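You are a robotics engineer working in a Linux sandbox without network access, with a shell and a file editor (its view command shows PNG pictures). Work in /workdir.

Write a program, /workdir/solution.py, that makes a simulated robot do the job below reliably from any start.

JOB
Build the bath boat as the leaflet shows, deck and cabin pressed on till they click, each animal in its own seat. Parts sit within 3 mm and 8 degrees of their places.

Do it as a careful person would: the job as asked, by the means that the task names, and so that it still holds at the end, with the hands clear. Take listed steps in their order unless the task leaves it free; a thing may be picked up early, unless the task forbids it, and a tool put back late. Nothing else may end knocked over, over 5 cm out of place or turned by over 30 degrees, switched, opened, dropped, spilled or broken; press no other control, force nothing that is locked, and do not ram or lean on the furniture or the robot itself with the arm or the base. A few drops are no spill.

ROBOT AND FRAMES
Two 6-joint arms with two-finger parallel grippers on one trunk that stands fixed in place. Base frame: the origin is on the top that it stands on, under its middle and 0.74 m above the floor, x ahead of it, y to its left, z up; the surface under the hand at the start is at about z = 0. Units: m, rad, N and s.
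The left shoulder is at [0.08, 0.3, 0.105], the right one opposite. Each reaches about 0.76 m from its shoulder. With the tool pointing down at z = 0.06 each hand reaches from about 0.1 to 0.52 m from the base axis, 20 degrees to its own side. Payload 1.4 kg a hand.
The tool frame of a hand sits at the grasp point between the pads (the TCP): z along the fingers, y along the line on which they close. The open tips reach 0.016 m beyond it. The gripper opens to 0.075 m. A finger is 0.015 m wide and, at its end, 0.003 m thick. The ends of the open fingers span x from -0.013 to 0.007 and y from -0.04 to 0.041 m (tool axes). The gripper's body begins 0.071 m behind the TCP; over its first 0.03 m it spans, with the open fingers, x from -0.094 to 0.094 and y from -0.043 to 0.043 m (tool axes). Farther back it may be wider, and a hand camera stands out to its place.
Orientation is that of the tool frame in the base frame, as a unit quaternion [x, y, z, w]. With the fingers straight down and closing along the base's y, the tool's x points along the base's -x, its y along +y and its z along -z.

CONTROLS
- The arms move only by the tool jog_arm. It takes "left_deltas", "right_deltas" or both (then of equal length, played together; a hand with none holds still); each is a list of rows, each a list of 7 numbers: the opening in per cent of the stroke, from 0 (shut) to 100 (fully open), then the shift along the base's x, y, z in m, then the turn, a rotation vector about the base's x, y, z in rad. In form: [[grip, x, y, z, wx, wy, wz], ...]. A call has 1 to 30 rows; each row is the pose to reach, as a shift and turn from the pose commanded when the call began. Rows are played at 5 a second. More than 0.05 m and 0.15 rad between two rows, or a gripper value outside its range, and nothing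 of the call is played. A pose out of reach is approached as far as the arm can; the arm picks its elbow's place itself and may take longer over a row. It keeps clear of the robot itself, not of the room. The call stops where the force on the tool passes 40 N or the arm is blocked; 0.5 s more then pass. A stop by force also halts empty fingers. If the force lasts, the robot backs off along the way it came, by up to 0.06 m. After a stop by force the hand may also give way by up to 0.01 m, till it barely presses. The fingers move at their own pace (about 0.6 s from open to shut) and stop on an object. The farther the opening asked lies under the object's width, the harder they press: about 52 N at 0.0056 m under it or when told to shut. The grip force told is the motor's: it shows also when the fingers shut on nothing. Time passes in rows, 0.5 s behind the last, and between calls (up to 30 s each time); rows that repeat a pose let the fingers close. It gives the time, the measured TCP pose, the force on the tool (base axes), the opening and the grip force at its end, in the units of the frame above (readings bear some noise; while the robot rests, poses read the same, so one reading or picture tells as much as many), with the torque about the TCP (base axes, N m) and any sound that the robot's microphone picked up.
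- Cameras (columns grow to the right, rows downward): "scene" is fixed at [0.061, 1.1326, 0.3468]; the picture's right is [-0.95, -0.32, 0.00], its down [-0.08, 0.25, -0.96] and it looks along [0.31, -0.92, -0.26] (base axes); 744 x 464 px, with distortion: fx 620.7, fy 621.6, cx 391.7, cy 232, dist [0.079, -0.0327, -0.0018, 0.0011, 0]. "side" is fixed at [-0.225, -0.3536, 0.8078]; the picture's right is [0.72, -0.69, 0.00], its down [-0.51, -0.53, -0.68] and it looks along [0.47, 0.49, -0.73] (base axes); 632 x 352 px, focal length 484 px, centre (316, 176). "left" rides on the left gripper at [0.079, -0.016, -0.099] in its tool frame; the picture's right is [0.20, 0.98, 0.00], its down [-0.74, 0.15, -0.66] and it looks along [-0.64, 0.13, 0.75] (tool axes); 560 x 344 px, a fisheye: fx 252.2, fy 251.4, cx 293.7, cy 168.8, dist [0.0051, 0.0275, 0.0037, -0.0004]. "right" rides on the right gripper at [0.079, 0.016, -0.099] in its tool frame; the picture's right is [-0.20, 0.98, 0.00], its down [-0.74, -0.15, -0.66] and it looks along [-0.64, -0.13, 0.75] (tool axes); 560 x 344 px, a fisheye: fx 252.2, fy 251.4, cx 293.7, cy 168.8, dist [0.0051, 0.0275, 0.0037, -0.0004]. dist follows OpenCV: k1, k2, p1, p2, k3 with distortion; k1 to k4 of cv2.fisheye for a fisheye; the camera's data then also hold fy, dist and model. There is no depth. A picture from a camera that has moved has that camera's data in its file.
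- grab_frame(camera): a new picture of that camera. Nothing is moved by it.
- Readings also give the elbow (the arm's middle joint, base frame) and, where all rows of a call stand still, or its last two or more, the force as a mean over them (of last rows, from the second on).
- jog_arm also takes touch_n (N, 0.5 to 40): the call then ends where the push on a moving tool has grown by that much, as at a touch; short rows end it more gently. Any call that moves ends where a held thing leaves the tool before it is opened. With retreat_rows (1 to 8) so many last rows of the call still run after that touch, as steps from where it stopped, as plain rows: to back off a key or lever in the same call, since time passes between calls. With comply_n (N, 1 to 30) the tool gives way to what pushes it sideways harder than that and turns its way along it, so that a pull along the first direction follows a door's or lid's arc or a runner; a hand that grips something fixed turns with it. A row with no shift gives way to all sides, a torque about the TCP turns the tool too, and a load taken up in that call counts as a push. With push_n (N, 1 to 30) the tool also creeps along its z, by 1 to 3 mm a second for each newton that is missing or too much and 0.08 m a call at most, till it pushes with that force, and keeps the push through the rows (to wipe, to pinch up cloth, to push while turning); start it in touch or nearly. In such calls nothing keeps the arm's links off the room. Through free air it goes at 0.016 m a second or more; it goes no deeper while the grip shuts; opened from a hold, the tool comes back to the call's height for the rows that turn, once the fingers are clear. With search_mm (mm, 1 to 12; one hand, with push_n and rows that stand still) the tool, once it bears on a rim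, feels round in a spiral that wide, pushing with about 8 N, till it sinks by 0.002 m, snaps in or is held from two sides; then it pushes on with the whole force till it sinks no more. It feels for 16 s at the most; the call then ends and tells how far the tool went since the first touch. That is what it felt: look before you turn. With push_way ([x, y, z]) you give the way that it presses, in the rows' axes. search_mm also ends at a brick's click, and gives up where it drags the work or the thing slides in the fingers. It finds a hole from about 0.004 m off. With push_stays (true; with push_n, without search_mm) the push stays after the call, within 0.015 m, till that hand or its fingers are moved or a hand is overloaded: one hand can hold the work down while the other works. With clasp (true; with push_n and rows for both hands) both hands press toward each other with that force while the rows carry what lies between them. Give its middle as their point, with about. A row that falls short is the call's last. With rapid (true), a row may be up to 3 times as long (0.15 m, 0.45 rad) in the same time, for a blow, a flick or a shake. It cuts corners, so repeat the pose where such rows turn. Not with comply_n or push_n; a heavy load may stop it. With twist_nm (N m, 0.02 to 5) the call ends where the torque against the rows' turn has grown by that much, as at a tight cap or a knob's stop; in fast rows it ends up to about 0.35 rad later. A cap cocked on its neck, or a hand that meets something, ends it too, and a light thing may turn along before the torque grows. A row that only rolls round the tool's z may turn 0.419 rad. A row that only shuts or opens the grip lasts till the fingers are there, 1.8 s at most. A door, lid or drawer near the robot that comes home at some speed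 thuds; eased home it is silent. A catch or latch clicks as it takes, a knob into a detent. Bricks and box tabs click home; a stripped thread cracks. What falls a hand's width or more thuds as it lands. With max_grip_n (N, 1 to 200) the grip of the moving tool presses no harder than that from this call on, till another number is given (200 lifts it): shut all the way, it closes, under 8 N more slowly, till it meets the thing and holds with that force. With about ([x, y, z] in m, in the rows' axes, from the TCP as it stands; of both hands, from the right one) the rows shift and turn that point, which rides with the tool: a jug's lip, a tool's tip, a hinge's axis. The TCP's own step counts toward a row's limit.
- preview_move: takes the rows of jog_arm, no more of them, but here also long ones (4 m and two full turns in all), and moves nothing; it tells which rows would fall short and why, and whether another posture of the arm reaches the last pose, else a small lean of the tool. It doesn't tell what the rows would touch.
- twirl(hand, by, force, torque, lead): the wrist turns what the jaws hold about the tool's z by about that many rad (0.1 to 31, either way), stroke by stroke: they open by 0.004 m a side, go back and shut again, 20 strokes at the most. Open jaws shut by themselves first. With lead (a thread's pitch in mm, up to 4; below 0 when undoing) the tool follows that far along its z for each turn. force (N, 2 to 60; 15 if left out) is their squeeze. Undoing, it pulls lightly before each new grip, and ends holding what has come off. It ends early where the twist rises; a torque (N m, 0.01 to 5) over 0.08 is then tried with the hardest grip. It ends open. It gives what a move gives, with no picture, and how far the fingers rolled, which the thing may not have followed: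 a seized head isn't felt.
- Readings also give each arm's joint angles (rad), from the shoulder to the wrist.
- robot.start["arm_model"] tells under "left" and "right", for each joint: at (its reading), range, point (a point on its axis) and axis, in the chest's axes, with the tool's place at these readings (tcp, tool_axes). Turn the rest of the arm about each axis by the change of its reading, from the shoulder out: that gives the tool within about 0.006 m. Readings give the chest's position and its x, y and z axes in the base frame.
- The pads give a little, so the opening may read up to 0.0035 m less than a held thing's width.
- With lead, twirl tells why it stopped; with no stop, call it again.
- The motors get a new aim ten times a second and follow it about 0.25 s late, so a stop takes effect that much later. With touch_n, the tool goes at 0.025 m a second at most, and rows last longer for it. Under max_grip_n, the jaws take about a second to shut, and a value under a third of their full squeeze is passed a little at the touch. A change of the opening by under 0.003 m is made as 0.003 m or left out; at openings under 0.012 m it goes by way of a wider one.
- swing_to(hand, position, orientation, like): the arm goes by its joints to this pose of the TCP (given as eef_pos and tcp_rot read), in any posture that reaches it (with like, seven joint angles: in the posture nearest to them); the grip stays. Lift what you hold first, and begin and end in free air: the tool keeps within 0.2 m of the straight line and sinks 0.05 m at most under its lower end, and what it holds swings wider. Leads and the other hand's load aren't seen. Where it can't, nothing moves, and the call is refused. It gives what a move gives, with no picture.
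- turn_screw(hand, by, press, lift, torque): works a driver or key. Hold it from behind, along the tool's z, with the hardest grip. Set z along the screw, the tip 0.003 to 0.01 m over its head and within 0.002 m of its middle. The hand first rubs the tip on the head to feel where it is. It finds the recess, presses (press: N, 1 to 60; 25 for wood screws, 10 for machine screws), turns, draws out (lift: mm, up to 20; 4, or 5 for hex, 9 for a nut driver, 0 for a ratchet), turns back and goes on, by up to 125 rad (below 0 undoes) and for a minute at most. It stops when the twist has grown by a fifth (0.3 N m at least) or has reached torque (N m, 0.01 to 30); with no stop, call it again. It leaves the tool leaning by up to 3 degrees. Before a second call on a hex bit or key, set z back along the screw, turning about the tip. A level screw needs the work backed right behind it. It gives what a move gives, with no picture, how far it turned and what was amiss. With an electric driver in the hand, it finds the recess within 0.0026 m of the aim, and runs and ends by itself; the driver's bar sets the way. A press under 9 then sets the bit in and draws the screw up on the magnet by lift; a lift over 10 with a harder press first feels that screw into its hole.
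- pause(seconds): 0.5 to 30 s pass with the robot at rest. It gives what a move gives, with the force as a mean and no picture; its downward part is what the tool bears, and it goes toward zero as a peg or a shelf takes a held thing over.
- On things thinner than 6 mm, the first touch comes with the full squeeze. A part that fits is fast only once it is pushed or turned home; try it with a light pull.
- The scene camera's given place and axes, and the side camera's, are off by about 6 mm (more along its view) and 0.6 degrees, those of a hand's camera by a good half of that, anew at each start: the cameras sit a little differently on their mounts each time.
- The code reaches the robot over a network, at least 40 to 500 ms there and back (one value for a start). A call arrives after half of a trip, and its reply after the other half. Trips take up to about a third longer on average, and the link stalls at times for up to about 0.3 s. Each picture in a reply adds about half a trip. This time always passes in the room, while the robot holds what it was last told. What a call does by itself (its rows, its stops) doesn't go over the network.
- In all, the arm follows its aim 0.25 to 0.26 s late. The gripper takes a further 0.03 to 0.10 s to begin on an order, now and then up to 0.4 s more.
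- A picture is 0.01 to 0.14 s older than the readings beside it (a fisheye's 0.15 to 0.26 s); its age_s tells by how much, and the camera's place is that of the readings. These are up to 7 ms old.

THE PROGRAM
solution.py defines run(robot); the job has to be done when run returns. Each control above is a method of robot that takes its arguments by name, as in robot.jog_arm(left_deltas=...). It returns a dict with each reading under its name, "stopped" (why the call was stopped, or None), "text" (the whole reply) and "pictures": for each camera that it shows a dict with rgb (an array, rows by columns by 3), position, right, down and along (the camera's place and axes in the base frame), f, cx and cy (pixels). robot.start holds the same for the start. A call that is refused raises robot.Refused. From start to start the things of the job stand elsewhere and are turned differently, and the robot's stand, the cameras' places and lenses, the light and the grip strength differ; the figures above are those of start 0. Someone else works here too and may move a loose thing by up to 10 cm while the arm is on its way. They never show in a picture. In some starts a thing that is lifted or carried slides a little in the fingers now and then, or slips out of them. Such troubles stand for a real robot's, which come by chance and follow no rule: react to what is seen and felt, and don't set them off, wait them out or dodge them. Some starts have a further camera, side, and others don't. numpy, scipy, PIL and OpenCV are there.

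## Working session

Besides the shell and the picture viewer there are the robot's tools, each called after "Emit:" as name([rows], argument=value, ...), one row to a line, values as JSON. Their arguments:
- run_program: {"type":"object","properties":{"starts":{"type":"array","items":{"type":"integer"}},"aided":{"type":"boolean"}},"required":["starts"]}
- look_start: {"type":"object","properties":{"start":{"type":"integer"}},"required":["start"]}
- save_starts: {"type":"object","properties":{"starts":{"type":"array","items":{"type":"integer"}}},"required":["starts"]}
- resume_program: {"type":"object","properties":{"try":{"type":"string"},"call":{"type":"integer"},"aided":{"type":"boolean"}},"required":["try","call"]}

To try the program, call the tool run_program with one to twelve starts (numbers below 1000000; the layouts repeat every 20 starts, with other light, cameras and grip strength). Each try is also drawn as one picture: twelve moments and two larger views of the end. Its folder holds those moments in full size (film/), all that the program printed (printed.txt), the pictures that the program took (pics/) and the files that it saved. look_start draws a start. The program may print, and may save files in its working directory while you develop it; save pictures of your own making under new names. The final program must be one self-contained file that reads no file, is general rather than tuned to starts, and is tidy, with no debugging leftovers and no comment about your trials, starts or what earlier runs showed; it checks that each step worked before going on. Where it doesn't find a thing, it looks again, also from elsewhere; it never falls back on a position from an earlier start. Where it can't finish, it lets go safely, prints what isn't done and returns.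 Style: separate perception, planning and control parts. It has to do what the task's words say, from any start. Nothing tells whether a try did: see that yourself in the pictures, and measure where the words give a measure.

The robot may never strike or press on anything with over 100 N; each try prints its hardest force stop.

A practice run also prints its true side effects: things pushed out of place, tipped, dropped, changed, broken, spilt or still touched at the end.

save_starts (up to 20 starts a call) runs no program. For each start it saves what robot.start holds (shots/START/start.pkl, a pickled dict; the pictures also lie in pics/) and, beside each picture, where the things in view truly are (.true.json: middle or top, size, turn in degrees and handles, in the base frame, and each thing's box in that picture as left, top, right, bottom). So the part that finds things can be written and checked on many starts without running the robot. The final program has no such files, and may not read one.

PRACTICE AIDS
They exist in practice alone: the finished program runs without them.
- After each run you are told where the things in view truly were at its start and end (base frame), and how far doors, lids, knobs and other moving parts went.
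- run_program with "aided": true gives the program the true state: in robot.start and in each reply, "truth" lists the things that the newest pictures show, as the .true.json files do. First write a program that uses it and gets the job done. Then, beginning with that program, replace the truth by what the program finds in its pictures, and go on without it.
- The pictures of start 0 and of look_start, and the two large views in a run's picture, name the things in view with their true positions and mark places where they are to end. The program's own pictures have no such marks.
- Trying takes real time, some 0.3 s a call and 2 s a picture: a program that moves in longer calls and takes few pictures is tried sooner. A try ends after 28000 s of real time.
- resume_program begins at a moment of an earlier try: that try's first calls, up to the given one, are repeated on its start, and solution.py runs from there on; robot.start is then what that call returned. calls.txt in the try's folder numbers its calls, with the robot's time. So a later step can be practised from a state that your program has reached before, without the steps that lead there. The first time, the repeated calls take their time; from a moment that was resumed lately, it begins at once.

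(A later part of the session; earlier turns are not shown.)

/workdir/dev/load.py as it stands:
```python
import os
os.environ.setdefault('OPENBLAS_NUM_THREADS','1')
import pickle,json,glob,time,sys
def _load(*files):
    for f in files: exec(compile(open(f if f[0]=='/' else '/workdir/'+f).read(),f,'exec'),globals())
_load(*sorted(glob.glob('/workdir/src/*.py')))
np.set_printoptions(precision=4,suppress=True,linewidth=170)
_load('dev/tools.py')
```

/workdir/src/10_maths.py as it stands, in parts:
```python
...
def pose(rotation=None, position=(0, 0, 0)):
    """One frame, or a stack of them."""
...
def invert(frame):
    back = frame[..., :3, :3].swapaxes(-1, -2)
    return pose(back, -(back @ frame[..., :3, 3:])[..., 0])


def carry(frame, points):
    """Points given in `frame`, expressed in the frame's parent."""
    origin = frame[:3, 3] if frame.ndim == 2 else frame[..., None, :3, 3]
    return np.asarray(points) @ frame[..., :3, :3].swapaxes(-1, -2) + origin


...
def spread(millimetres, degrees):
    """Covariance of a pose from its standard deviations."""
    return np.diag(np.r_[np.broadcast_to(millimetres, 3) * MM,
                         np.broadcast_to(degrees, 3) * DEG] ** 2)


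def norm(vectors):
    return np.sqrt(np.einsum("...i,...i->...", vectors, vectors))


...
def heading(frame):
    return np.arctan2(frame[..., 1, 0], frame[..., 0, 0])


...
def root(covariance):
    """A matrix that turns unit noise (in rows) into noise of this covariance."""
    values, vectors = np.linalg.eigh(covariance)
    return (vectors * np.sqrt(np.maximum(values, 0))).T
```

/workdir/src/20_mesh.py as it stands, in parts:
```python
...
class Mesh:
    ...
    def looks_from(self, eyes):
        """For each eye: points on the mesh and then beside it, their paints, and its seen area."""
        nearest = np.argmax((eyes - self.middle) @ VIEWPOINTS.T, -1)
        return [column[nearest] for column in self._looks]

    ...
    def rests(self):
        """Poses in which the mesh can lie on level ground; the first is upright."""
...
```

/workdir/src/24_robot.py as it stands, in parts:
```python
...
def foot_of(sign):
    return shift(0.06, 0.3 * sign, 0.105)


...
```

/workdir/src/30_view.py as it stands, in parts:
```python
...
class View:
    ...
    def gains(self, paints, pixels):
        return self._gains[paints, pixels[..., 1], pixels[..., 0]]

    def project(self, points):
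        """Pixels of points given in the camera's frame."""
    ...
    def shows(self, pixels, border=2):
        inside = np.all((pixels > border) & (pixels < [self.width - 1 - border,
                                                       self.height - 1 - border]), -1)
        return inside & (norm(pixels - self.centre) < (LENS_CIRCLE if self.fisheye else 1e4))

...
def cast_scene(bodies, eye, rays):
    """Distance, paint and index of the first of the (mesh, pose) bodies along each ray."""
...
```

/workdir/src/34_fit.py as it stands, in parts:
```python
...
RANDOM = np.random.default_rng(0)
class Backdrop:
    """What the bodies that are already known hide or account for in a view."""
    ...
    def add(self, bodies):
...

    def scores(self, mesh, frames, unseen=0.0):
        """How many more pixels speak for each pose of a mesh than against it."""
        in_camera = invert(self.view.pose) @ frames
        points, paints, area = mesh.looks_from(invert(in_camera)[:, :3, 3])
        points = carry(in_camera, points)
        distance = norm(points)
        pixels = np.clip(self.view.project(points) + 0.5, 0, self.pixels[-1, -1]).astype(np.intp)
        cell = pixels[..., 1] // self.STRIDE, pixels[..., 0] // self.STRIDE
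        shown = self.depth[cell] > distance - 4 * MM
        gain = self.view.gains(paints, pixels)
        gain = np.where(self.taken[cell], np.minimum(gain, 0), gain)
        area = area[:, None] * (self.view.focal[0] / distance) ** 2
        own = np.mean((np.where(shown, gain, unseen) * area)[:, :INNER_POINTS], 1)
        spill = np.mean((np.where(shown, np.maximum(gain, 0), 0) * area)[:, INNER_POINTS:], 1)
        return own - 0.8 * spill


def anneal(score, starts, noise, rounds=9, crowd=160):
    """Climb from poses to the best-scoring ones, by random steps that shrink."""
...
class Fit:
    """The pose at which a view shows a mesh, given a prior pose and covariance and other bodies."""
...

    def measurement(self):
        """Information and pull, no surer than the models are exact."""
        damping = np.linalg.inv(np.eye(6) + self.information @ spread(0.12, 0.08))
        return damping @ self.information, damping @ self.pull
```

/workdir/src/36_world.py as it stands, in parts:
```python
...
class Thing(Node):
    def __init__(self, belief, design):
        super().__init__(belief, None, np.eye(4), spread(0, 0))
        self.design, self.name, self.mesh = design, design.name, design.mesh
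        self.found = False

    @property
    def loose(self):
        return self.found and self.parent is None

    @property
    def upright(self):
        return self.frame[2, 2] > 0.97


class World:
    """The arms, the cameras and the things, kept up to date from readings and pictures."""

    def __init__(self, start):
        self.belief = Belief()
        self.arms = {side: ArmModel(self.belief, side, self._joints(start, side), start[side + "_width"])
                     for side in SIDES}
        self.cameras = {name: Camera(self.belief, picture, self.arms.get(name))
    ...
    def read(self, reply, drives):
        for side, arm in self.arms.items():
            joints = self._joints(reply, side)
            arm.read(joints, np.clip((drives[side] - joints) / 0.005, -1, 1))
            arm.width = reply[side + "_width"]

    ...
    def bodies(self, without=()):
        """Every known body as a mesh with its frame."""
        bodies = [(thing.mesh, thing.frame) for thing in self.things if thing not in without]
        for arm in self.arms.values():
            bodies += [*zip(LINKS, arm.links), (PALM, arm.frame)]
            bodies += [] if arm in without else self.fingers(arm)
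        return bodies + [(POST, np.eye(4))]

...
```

View /workdir/dev/v/a.png

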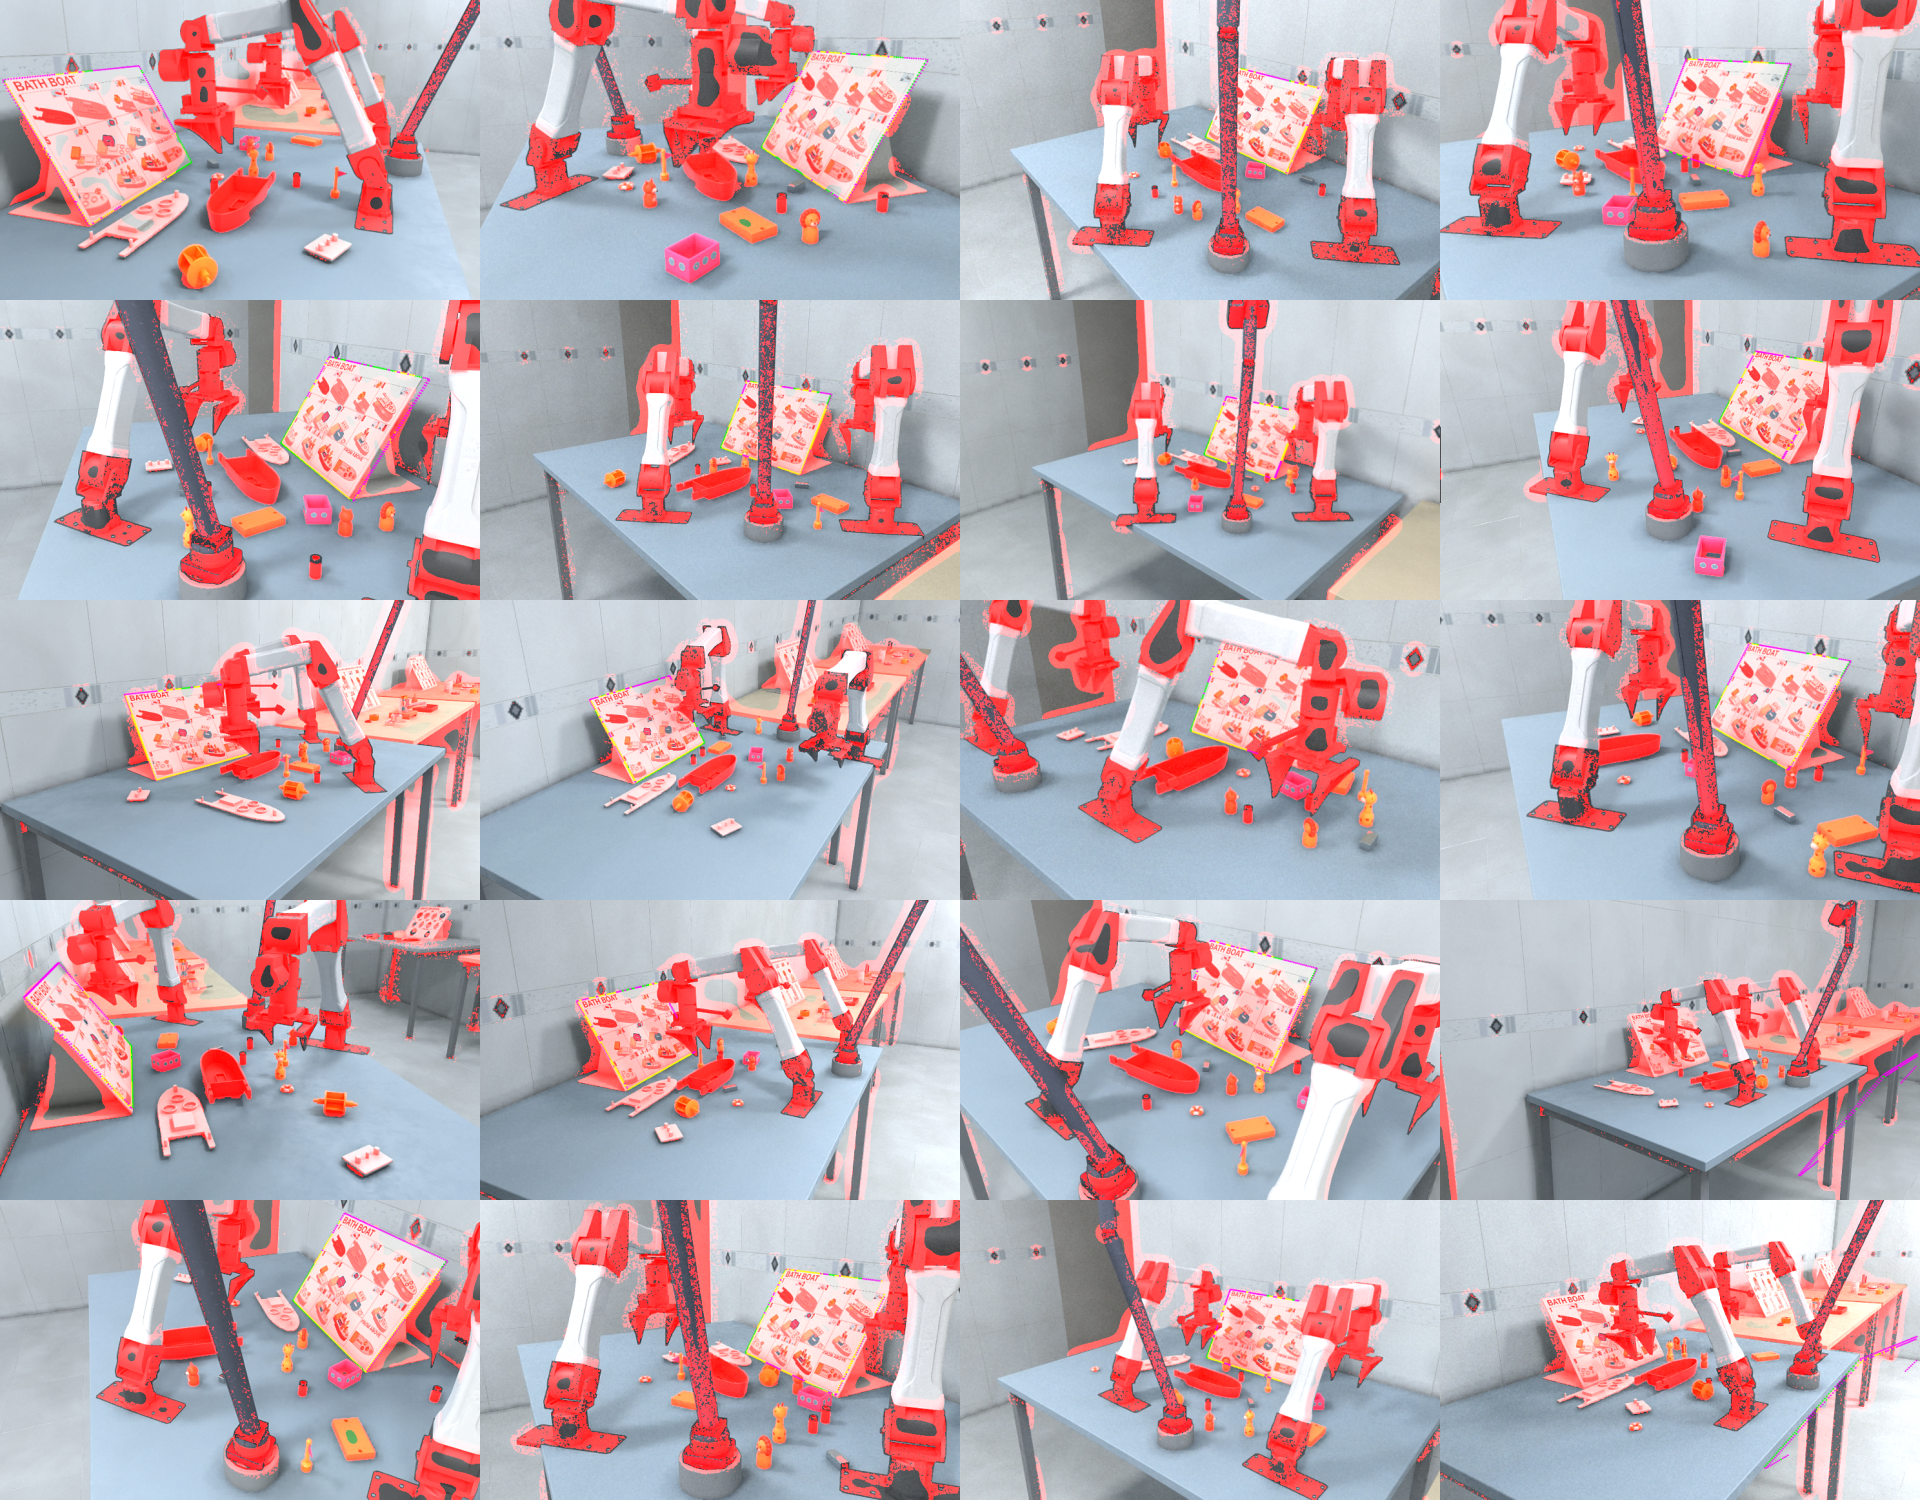

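```bash
cd /workdir && cat > src/35_detect.py <<'EOF'
# ======================================================================================
# Perception: finding things that are not yet known
# ======================================================================================

WORK_RADIUS = 0.76


def lying(millimetres, degrees):
    """The covariance of a thing that is known to stand on the table."""
    return spread((millimetres, millimetres, 0.15), (0.1, 0.1, degrees))


def in_work_zone(points):
    aside = np.abs(points[..., 1]) - foot_of(1)[1, 3]
    return (np.hypot(points[..., 0] - foot_of(1)[0, 3], aside) < WORK_RADIUS) & (points[..., 0] > -0.25)


def ground_points(view, rays, height):
    """Where rays meet a level plane; far away if they don't."""
    eye = view.pose[:3, 3]
    return eye + rays * (np.maximum(eye[2] - height, 0) / np.maximum(-rays[..., 2], 1e-3))[..., None]


def largest_patch(mask):
    labels, count = ndimage.label(mask, np.ones((3, 3)))
    return labels == 1 + np.argmax(np.bincount(labels.ravel())[1:]) if count else mask


def propose(backdrop, mesh, rests, cells, count=300, weigh=lambda frames: 1):
    """The pose of a mesh, lying in one of its rests, that best accounts for a patch of the view."""
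    count *= min(len(rests), 3)
    rays = RANDOM.choice(backdrop.rays[cells], count)
    frames = pose(rot_z(RANDOM.uniform(0, 2 * np.pi, count))) @ rests[np.arange(count) % len(rests)]
    points = mesh.looks_from(mesh.middle - np.einsum("ki,kij->kj", rays, frames[:, :3, :3]))[0]
    anchors = carry(frames, points[np.arange(count), RANDOM.integers(INNER_POINTS, size=count), None])[:, 0]
    frames[:, :3, 3] += ground_points(backdrop.view, rays, anchors[:, 2]) - anchors
    reach = 2 + 0.2 * mesh.radius / MM
    return anneal(lambda tried: backdrop.scores(mesh, tried, -0.2) * weigh(tried), frames,
                  root(spread((reach, reach, 0), (0, 0, 25))), rounds=7, crowd=120)


def find_leaflet(view, bodies, camera_doubt):
    """The fit of a printed board that stands on the table and faces the robot, or None."""
    backdrop, mesh = Backdrop(view, bodies), LEAFLET.mesh
    cells = (view.gains(PRINT, backdrop.pixels) > 0.5) & ~backdrop.taken
    cells &= np.any([in_work_zone(ground_points(view, backdrop.rays, z)) for z in (0.02, 0.1, 0.2)], 0)
    strip = np.linspace((-0.115, -0.2, 0), (-0.115, 0.2, 0), 20)

    def standing(frames):
        votes = backdrop.table_votes(carry(frames, strip))
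        facing = (np.sum(frames[:, :3, 0] * frames[:, :3, 3], 1) > 0.15) & in_work_zone(frames[:, :3, 3])
        return facing * np.sum(votes > 0, 1) / (np.sum(votes != 0, 1) + 2)

    fits = []
    for _ in range(4 if cells.any() else 0):
        frame, score = propose(backdrop, mesh, mesh.rests[:1], cells, 2000, standing)
        if score > 0:
            prior = camera_doubt(frame[:3, 3]) + lying(15, 4)
            fits.append(Fit(view, bodies, mesh, frame, prior, frame, (10, 6, 3, 2)))
    return max((fit for fit in fits if fit.support > 0.15), key=lambda fit: fit.merit, default=None)


class Search:
    """Goes through the patches of a view that nothing accounts for, the largest first."""

    def __init__(self, backdrop, bodies, allowed, camera_doubt):
        self.backdrop, self.bodies, self.camera_doubt = backdrop, list(bodies), camera_doubt
        self.view = view = backdrop.view
        self.open = (allowed(ground_points(view, backdrop.rays, 0.02)) & view.shows(backdrop.pixels)
                     & (view.gains(TABLE, backdrop.pixels) < 0.5))

    def finds(self, wanted):
        """Yield a fit for each thing found; `wanted` gives the rests to try for each mesh."""
        masks = {mesh: np.any([self.view.gains(paint, self.backdrop.pixels) > 0.3
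                               for paint in mesh.main_paints], 0) for mesh in wanted}
        for _ in range(24):
            free = self.open & ~self.backdrop.taken
            patch = max((largest_patch(mask & free) for mask in masks.values()), key=np.sum)
            if patch.sum() < 4:
                return
            fit = self._explain(patch, {mesh: rests for mesh, rests in wanted.items()
                                        if np.sum(masks[mesh] & patch) > 0.3 * patch.sum()})
            if fit is None:
                self.open &= ~patch
            else:
                self.bodies.append((fit.mesh, fit.frame))
                self.backdrop.add(self.bodies[-1:])
                yield fit

    def _explain(self, patch, rivals):
        proposals = [(*propose(self.backdrop, mesh, rests, patch), mesh) for mesh, rests in rivals.items()]
        best = max(score for _, score, _ in proposals)
        fits = [self._refine(mesh, frame) for frame, score, mesh in proposals if score > max(0.7 * best, 12)]
        fits = [fit for fit in fits if fit.support > 0.28 and fit.fill > 0.1 and fit.on_table > 0.3]
        return max(fits, key=lambda fit: fit.merit, default=None)

    def _refine(self, mesh, frame):
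        prior = self.camera_doubt(frame[:3, 3]) + lying(3, 10)
        if frame[2, 2] < 0.99:
            prior = prior + spread((0, 0, 1), (8, 8, 0))
        return Fit(self.view, self.bodies, mesh, frame, prior, frame)


class TableMap:
    """Where the table has been seen, and from that where the wall behind the leaflet stands."""

    CELL = 0.01

    def __init__(self):
        x, y = np.meshgrid(np.arange(-0.5, 1.1, self.CELL), np.arange(-1.2, 1.2, self.CELL), indexing="ij")
        self.points = np.stack([x, y, np.zeros_like(x)], -1)
        self.votes = np.zeros(x.shape)
        self.sides, self.wall = None, None

    def take_in(self, backdrop, leaflet):
        gap = self.points - backdrop.view.pose[:3, 3]
        self.votes += backdrop.table_votes(self.points) * np.minimum(-gap[..., 2] / norm(gap) ** 3, 5)
        top = largest_patch(ndimage.binary_opening(self.votes > 0.1, np.ones((3, 3))))
        if top.sum() > 500:
            self.sides = ConvexHull(self.points[top][:, :2]).equations
        if leaflet.found:
            self._find_wall(leaflet.frame)

    def _find_wall(self, leaflet):
        points, votes = self.points[self.votes != 0], np.sign(self.votes[self.votes != 0])
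        offsets, best = np.arange(0.08, 0.2, 0.005), -np.inf
        for angle in np.arange(-10, 11) * DEG:
            normal = rot_z(heading(leaflet) + angle)[:, 0]
            behind = (points - leaflet[:3, 3]) @ normal
            near = np.abs(behind - 0.14) < 0.11
            beyond = behind[near] - offsets[:, None]
            scores = (-np.sign(beyond) * (np.abs(beyond) < 0.04)) @ votes[near] - 100 * offsets
            if scores.max() > best:
                best = scores.max()
                self.wall = np.r_[normal, -normal @ leaflet[:3, 3] - offsets[np.argmax(scores)]]

    def inside(self, points):
        """How far points lie within the table's edges."""
        return -np.max(points[..., :2] @ self.sides[:, :2].T + self.sides[:, 2], -1)

    def before_wall(self, points):
        if self.wall is None:
            return np.ones(points.shape[:-1])
        return -(points @ self.wall[:3] + self.wall[3])

EOF
python3 - <<'EOF'
s=open('/workdir/src/34_fit.py').read()
s=s.replace('''    def scores(self, mesh, frames, unseen=0.0):''','''    def _locate(self, points):
        """For points in the camera's frame: pixel, cell, and whether nothing hides them."""
        exact = self.view.project(points)
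        pixels = np.clip(exact + 0.5, 0, self.pixels[-1, -1]).astype(np.intp)
        cell = pixels[..., 1] // self.STRIDE, pixels[..., 0] // self.STRIDE
        return pixels, cell, (self.depth[cell] > norm(points) - 4 * MM) & (points[..., 2] > 0)

    def table_votes(self, points):
        """1 for each point that shows the table's colour, -1 for another, 0 if it is hidden."""
        pixels, cell, shown = self._locate(carry(invert(self.view.pose), points))
        return np.sign(self.view.gains(TABLE, pixels)) * (shown & ~self.taken[cell])

    def scores(self, mesh, frames, unseen=0.0):''')
a=s.index("        distance = norm(points)\n        pixels = np.clip");b=s.index("        gain = self.view.gains(paints, pixels)")
s=s[:a]+"        pixels, cell, shown = self._locate(points)\n"+s[b:]
s=s.replace("(self.view.focal[0] / distance) ** 2\n        own","(self.view.focal[0] / norm(points)) ** 2\n        own")
s=s.replace('''        exact = self.view.project(points)
        pixels = np.clip(exact + 0.5,''','''        pixels = np.clip(self.view.project(points) + 0.5,''')
s=s.replace('''    def measurement(self):''','''    @property
    def good(self):
        return self.support > 0.28 and self.fill > 0.1 and self.surprise < 30

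    def painted(self):
        """The sum, over all pixels that the mesh covers, of how well they match its paints."""
        corners = self.view.pixels(carry(self.frame, self.mesh.corners))
        low, high = corners.min(0).astype(int), corners.max(0).astype(int) + 2
        stride = max(1, round(math.sqrt(np.prod(high - low)) / 60))
        pixels = np.mgrid[low[0]:high[0]:stride, low[1]:high[1]:stride].reshape(2, -1).T
        pixels = pixels[self.view.shows(pixels)]
        _, paint, owner = cast_scene([(self.mesh, self.frame)] + self.others, self.view.pose[:3, 3],
                                     self.view.rays(pixels) @ self.view.pose[:3, :3].T)
        return self.view.gains(paint[owner == 0], pixels[owner == 0]).sum() * stride ** 2

    def measurement(self):''')
open('/workdir/src/34_fit.py','w').write(s)
EOF
cat > dev/t14.py <<'EOF'
from load import *
V=pickle.load(open('views2.pkl','rb'))
print(V[0].keys(),V[0]['v'].__dict__.keys() if hasattr(V[0]['v'],'__dict__') else V[0]['v'].keys(),V[0]['th'])
EOF
cd dev; python3 t14.py 2>&1 | tail -5 | cut -c1-900; sed -n 1,30p ba_init.py | cut -c1-220; python3 - <<'EOF'
import pickle
for f in ('005_start13','006_start8'):
    L=pickle.load(open(f'/workdir/runs/{f}/log.pkl','rb'));print(len(L),L[5].keys(),[l['tag'] for l in L[:40]])
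EOF
```

```text
dict_keys(['v', 'st', 'side', 'li', 'tag', 'T', 'q', 'w', 'th', 'idx', 'sup', 'mount', 'cmd', 'cov']) dict_keys(['rgb', 'height', 'width', 'fisheye', 'focal', 'centre', 'bend', 'pose', 'colour', 'white']) [{'name': 'boat hull', 'centre': [0.366, 0.29, 0.02], 'size': [0.265, 0.092, 0.04], 'yaw': -90.0, 'tilt': 0, 'foot_top_z': [0.0, 0.04]}, {'name': 'ballast weight', 'centre': [0.283, 0.324, 0.008], 'size': [0.044, 0.018, 0.016], 'yaw': -125.0, 'tilt': 0, 'foot_top_z': [0.0, 0.016]}, {'name': 'paddle wheel', 'centre': [0.316, 0.517, 0.022], 'size': [0.044, 0.09, 0.044], 'yaw': -106.0, 'tilt': 0, 'foot_top_z': [0.0, 0.044]}, {'name': 'wheel hood', 'centre': [0.276, -0.201, 0.008], 'size': [0.052, 0.092, 0.016], 'yaw': -27.0, 'tilt': 0, 'foot_top_z': [0.0, 0.016]}, {'name': 'cabin roof', 'centre': [0.292, 0.636, 0.012], 'size': [0.068, 0.054, 0.024], 'yaw': 140.0, 'tilt': 0, 'foot_top_z': [
import load;load._load('src/30_view.py','dev/pal0.py','dev/shapes.py')
from load import *
from kin0 import rd,rq
pf,M=pickle.load(open('finger.pkl','rb'));FING=[Mesh(s_finger(pf,g)) for g in (1,-1)];PALM=Mesh(s_palm())
NAME={'boat hull':'hull','ballast weight':'ballast','paddle wheel':'wheel','wheel hood':'hood','cabin roof':'roof','boat funnel':'funnel','flag mast':'mast','toy lifebuoy':'buoy','toy lion':'lion','toy giraffe':'giraffe'
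OFF={'mast':-.0085,'lion':.001,'fox':.004,'giraffe':.003}
def hand(T,w): return [(FING[0],T@shift(y=w/2)),(FING[1],T@shift(y=-w/2)),(PALM,T)]
def truth_pose(t):
    n=NAME[t['name']];return pose(rot_z(np.radians(t['yaw'])),[*t['centre'][:2],0])@shift(-OFF.get(n,0))
def fitcam(v,B,idx,T0,reaches,sig=(.006,.05),hb=None):
    for reach in reaches:
        BB=B+(hb(v.pose) if hb else []);E=[Edges(v,BB,i,reach,200) for i in idx]
        for sp in (reach/2,reach/3,max(reach/4,.6)):
            iw=1/np.repeat(sig,3)**2;H=np.diag(iw);b=-iw*difference(v.pose,T0)
            for i,e in zip(idx,E):
                r,w,g,P=e.pull(invert(v.pose)@B[i][1],sp);gw=g@v.pose[:3,:3].T;Pw=P@v.pose[:3,:3].T;A=np.c_[-gw,-np.cross(Pw,gw)];w=w/max(sp,1)**2
                H+=A.T@(A*w[:,None]);b+=A.T@(r*w)
            v.pose=nudge(v.pose,np.linalg.solve(H,b))
    return sum(e.pull(invert(v.pose)@B[i][1],.8)[1].sum() for i,e in zip(idx,E))/(1e-9+sum(e.weights.sum() for e in E))
if __name__=='__main__':
  ME={n:Mesh(solids(n)) for n in PAR if n!='finger'};out=[]
  for f,st in (('005_start13',13),('006_start8',8)):
    for li,l in enumerate(pickle.load(open(f'../runs/{f}/log.pkl','rb'))):
        side=list(l['pictures'])[0];v=View(l['pictures'][side]);balance(v);mount=M[(st,side)];T=rd(l['read'],side);v.pose=T@mount;w=l['read'][side+'_width']
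        th=[t for t in l['truth'] if t['name'] in NAME and t['tilt']<2];B=[(ME[NAME[t['name']]],truth_pose(t)) for t in th]
        px=np.stack(np.meshgrid(np.arange(0,560,3),np.arange(0,344,3)),-1).astype(float);R=v.rays(px).reshape(-1,3)@v.pose[:3,:3].T
        dep,pa,ow=cast_scene(B,v.pose[:3,3],R);hd=cast_scene(hand(T,w),v.pose[:3,3],R)[0].reshape(px.shape[:2]);pa=pa.reshape(px.shape[:2])
        F=colour_features(v.sample(px));ok=np.isinf(hd)&v.shows(px);sc=0
        lt=colour_misfit(F,TABLE)
        for k in np.unique(pa):
146 dict_keys(['stopped', 'taken', 'truth', 'pictures', 'tag', 'cmd', 'read']) ['hull', 'hull', 'hull', 'hull', 'hull', 'hull', 'hull', 'hull', 'hull', 'hull', 'hull', 'hull', 'hull', 'hull', 'hull', 'hull', 'hull', 'hull', 'hull', 'hull', 'hull', 'hull', 'hull', 'hull', 'hull', 'hull', 'deck', 'deck', 'deck', 'deck', 'deck', 'deck', 'deck', 'deck', 'deck', 'deck', 'deck', 'deck', 'deck', 'deck']
96 dict_keys(['stopped', 'taken', 'truth', 'pictures', 'tag', 'cmd', 'read']) ['cabin', 'cabin', 'cabin', 'cabin', 'cabin', 'deck', 'deck', 'deck', 'deck', 'deck', 'deck', 'deck', 'deck', 'deck', 'deck', 'deck', 'deck', 'deck', 'deck', 'deck', 'deck', 'deck', 'deck', 'deck', 'deck', 'deck', 'deck', 'deck', 'deck', 'deck', 'deck', 'deck', 'deck', 'deck', 'deck', 'deck', 'deck', 'deck', 'deck', 'deck']
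```

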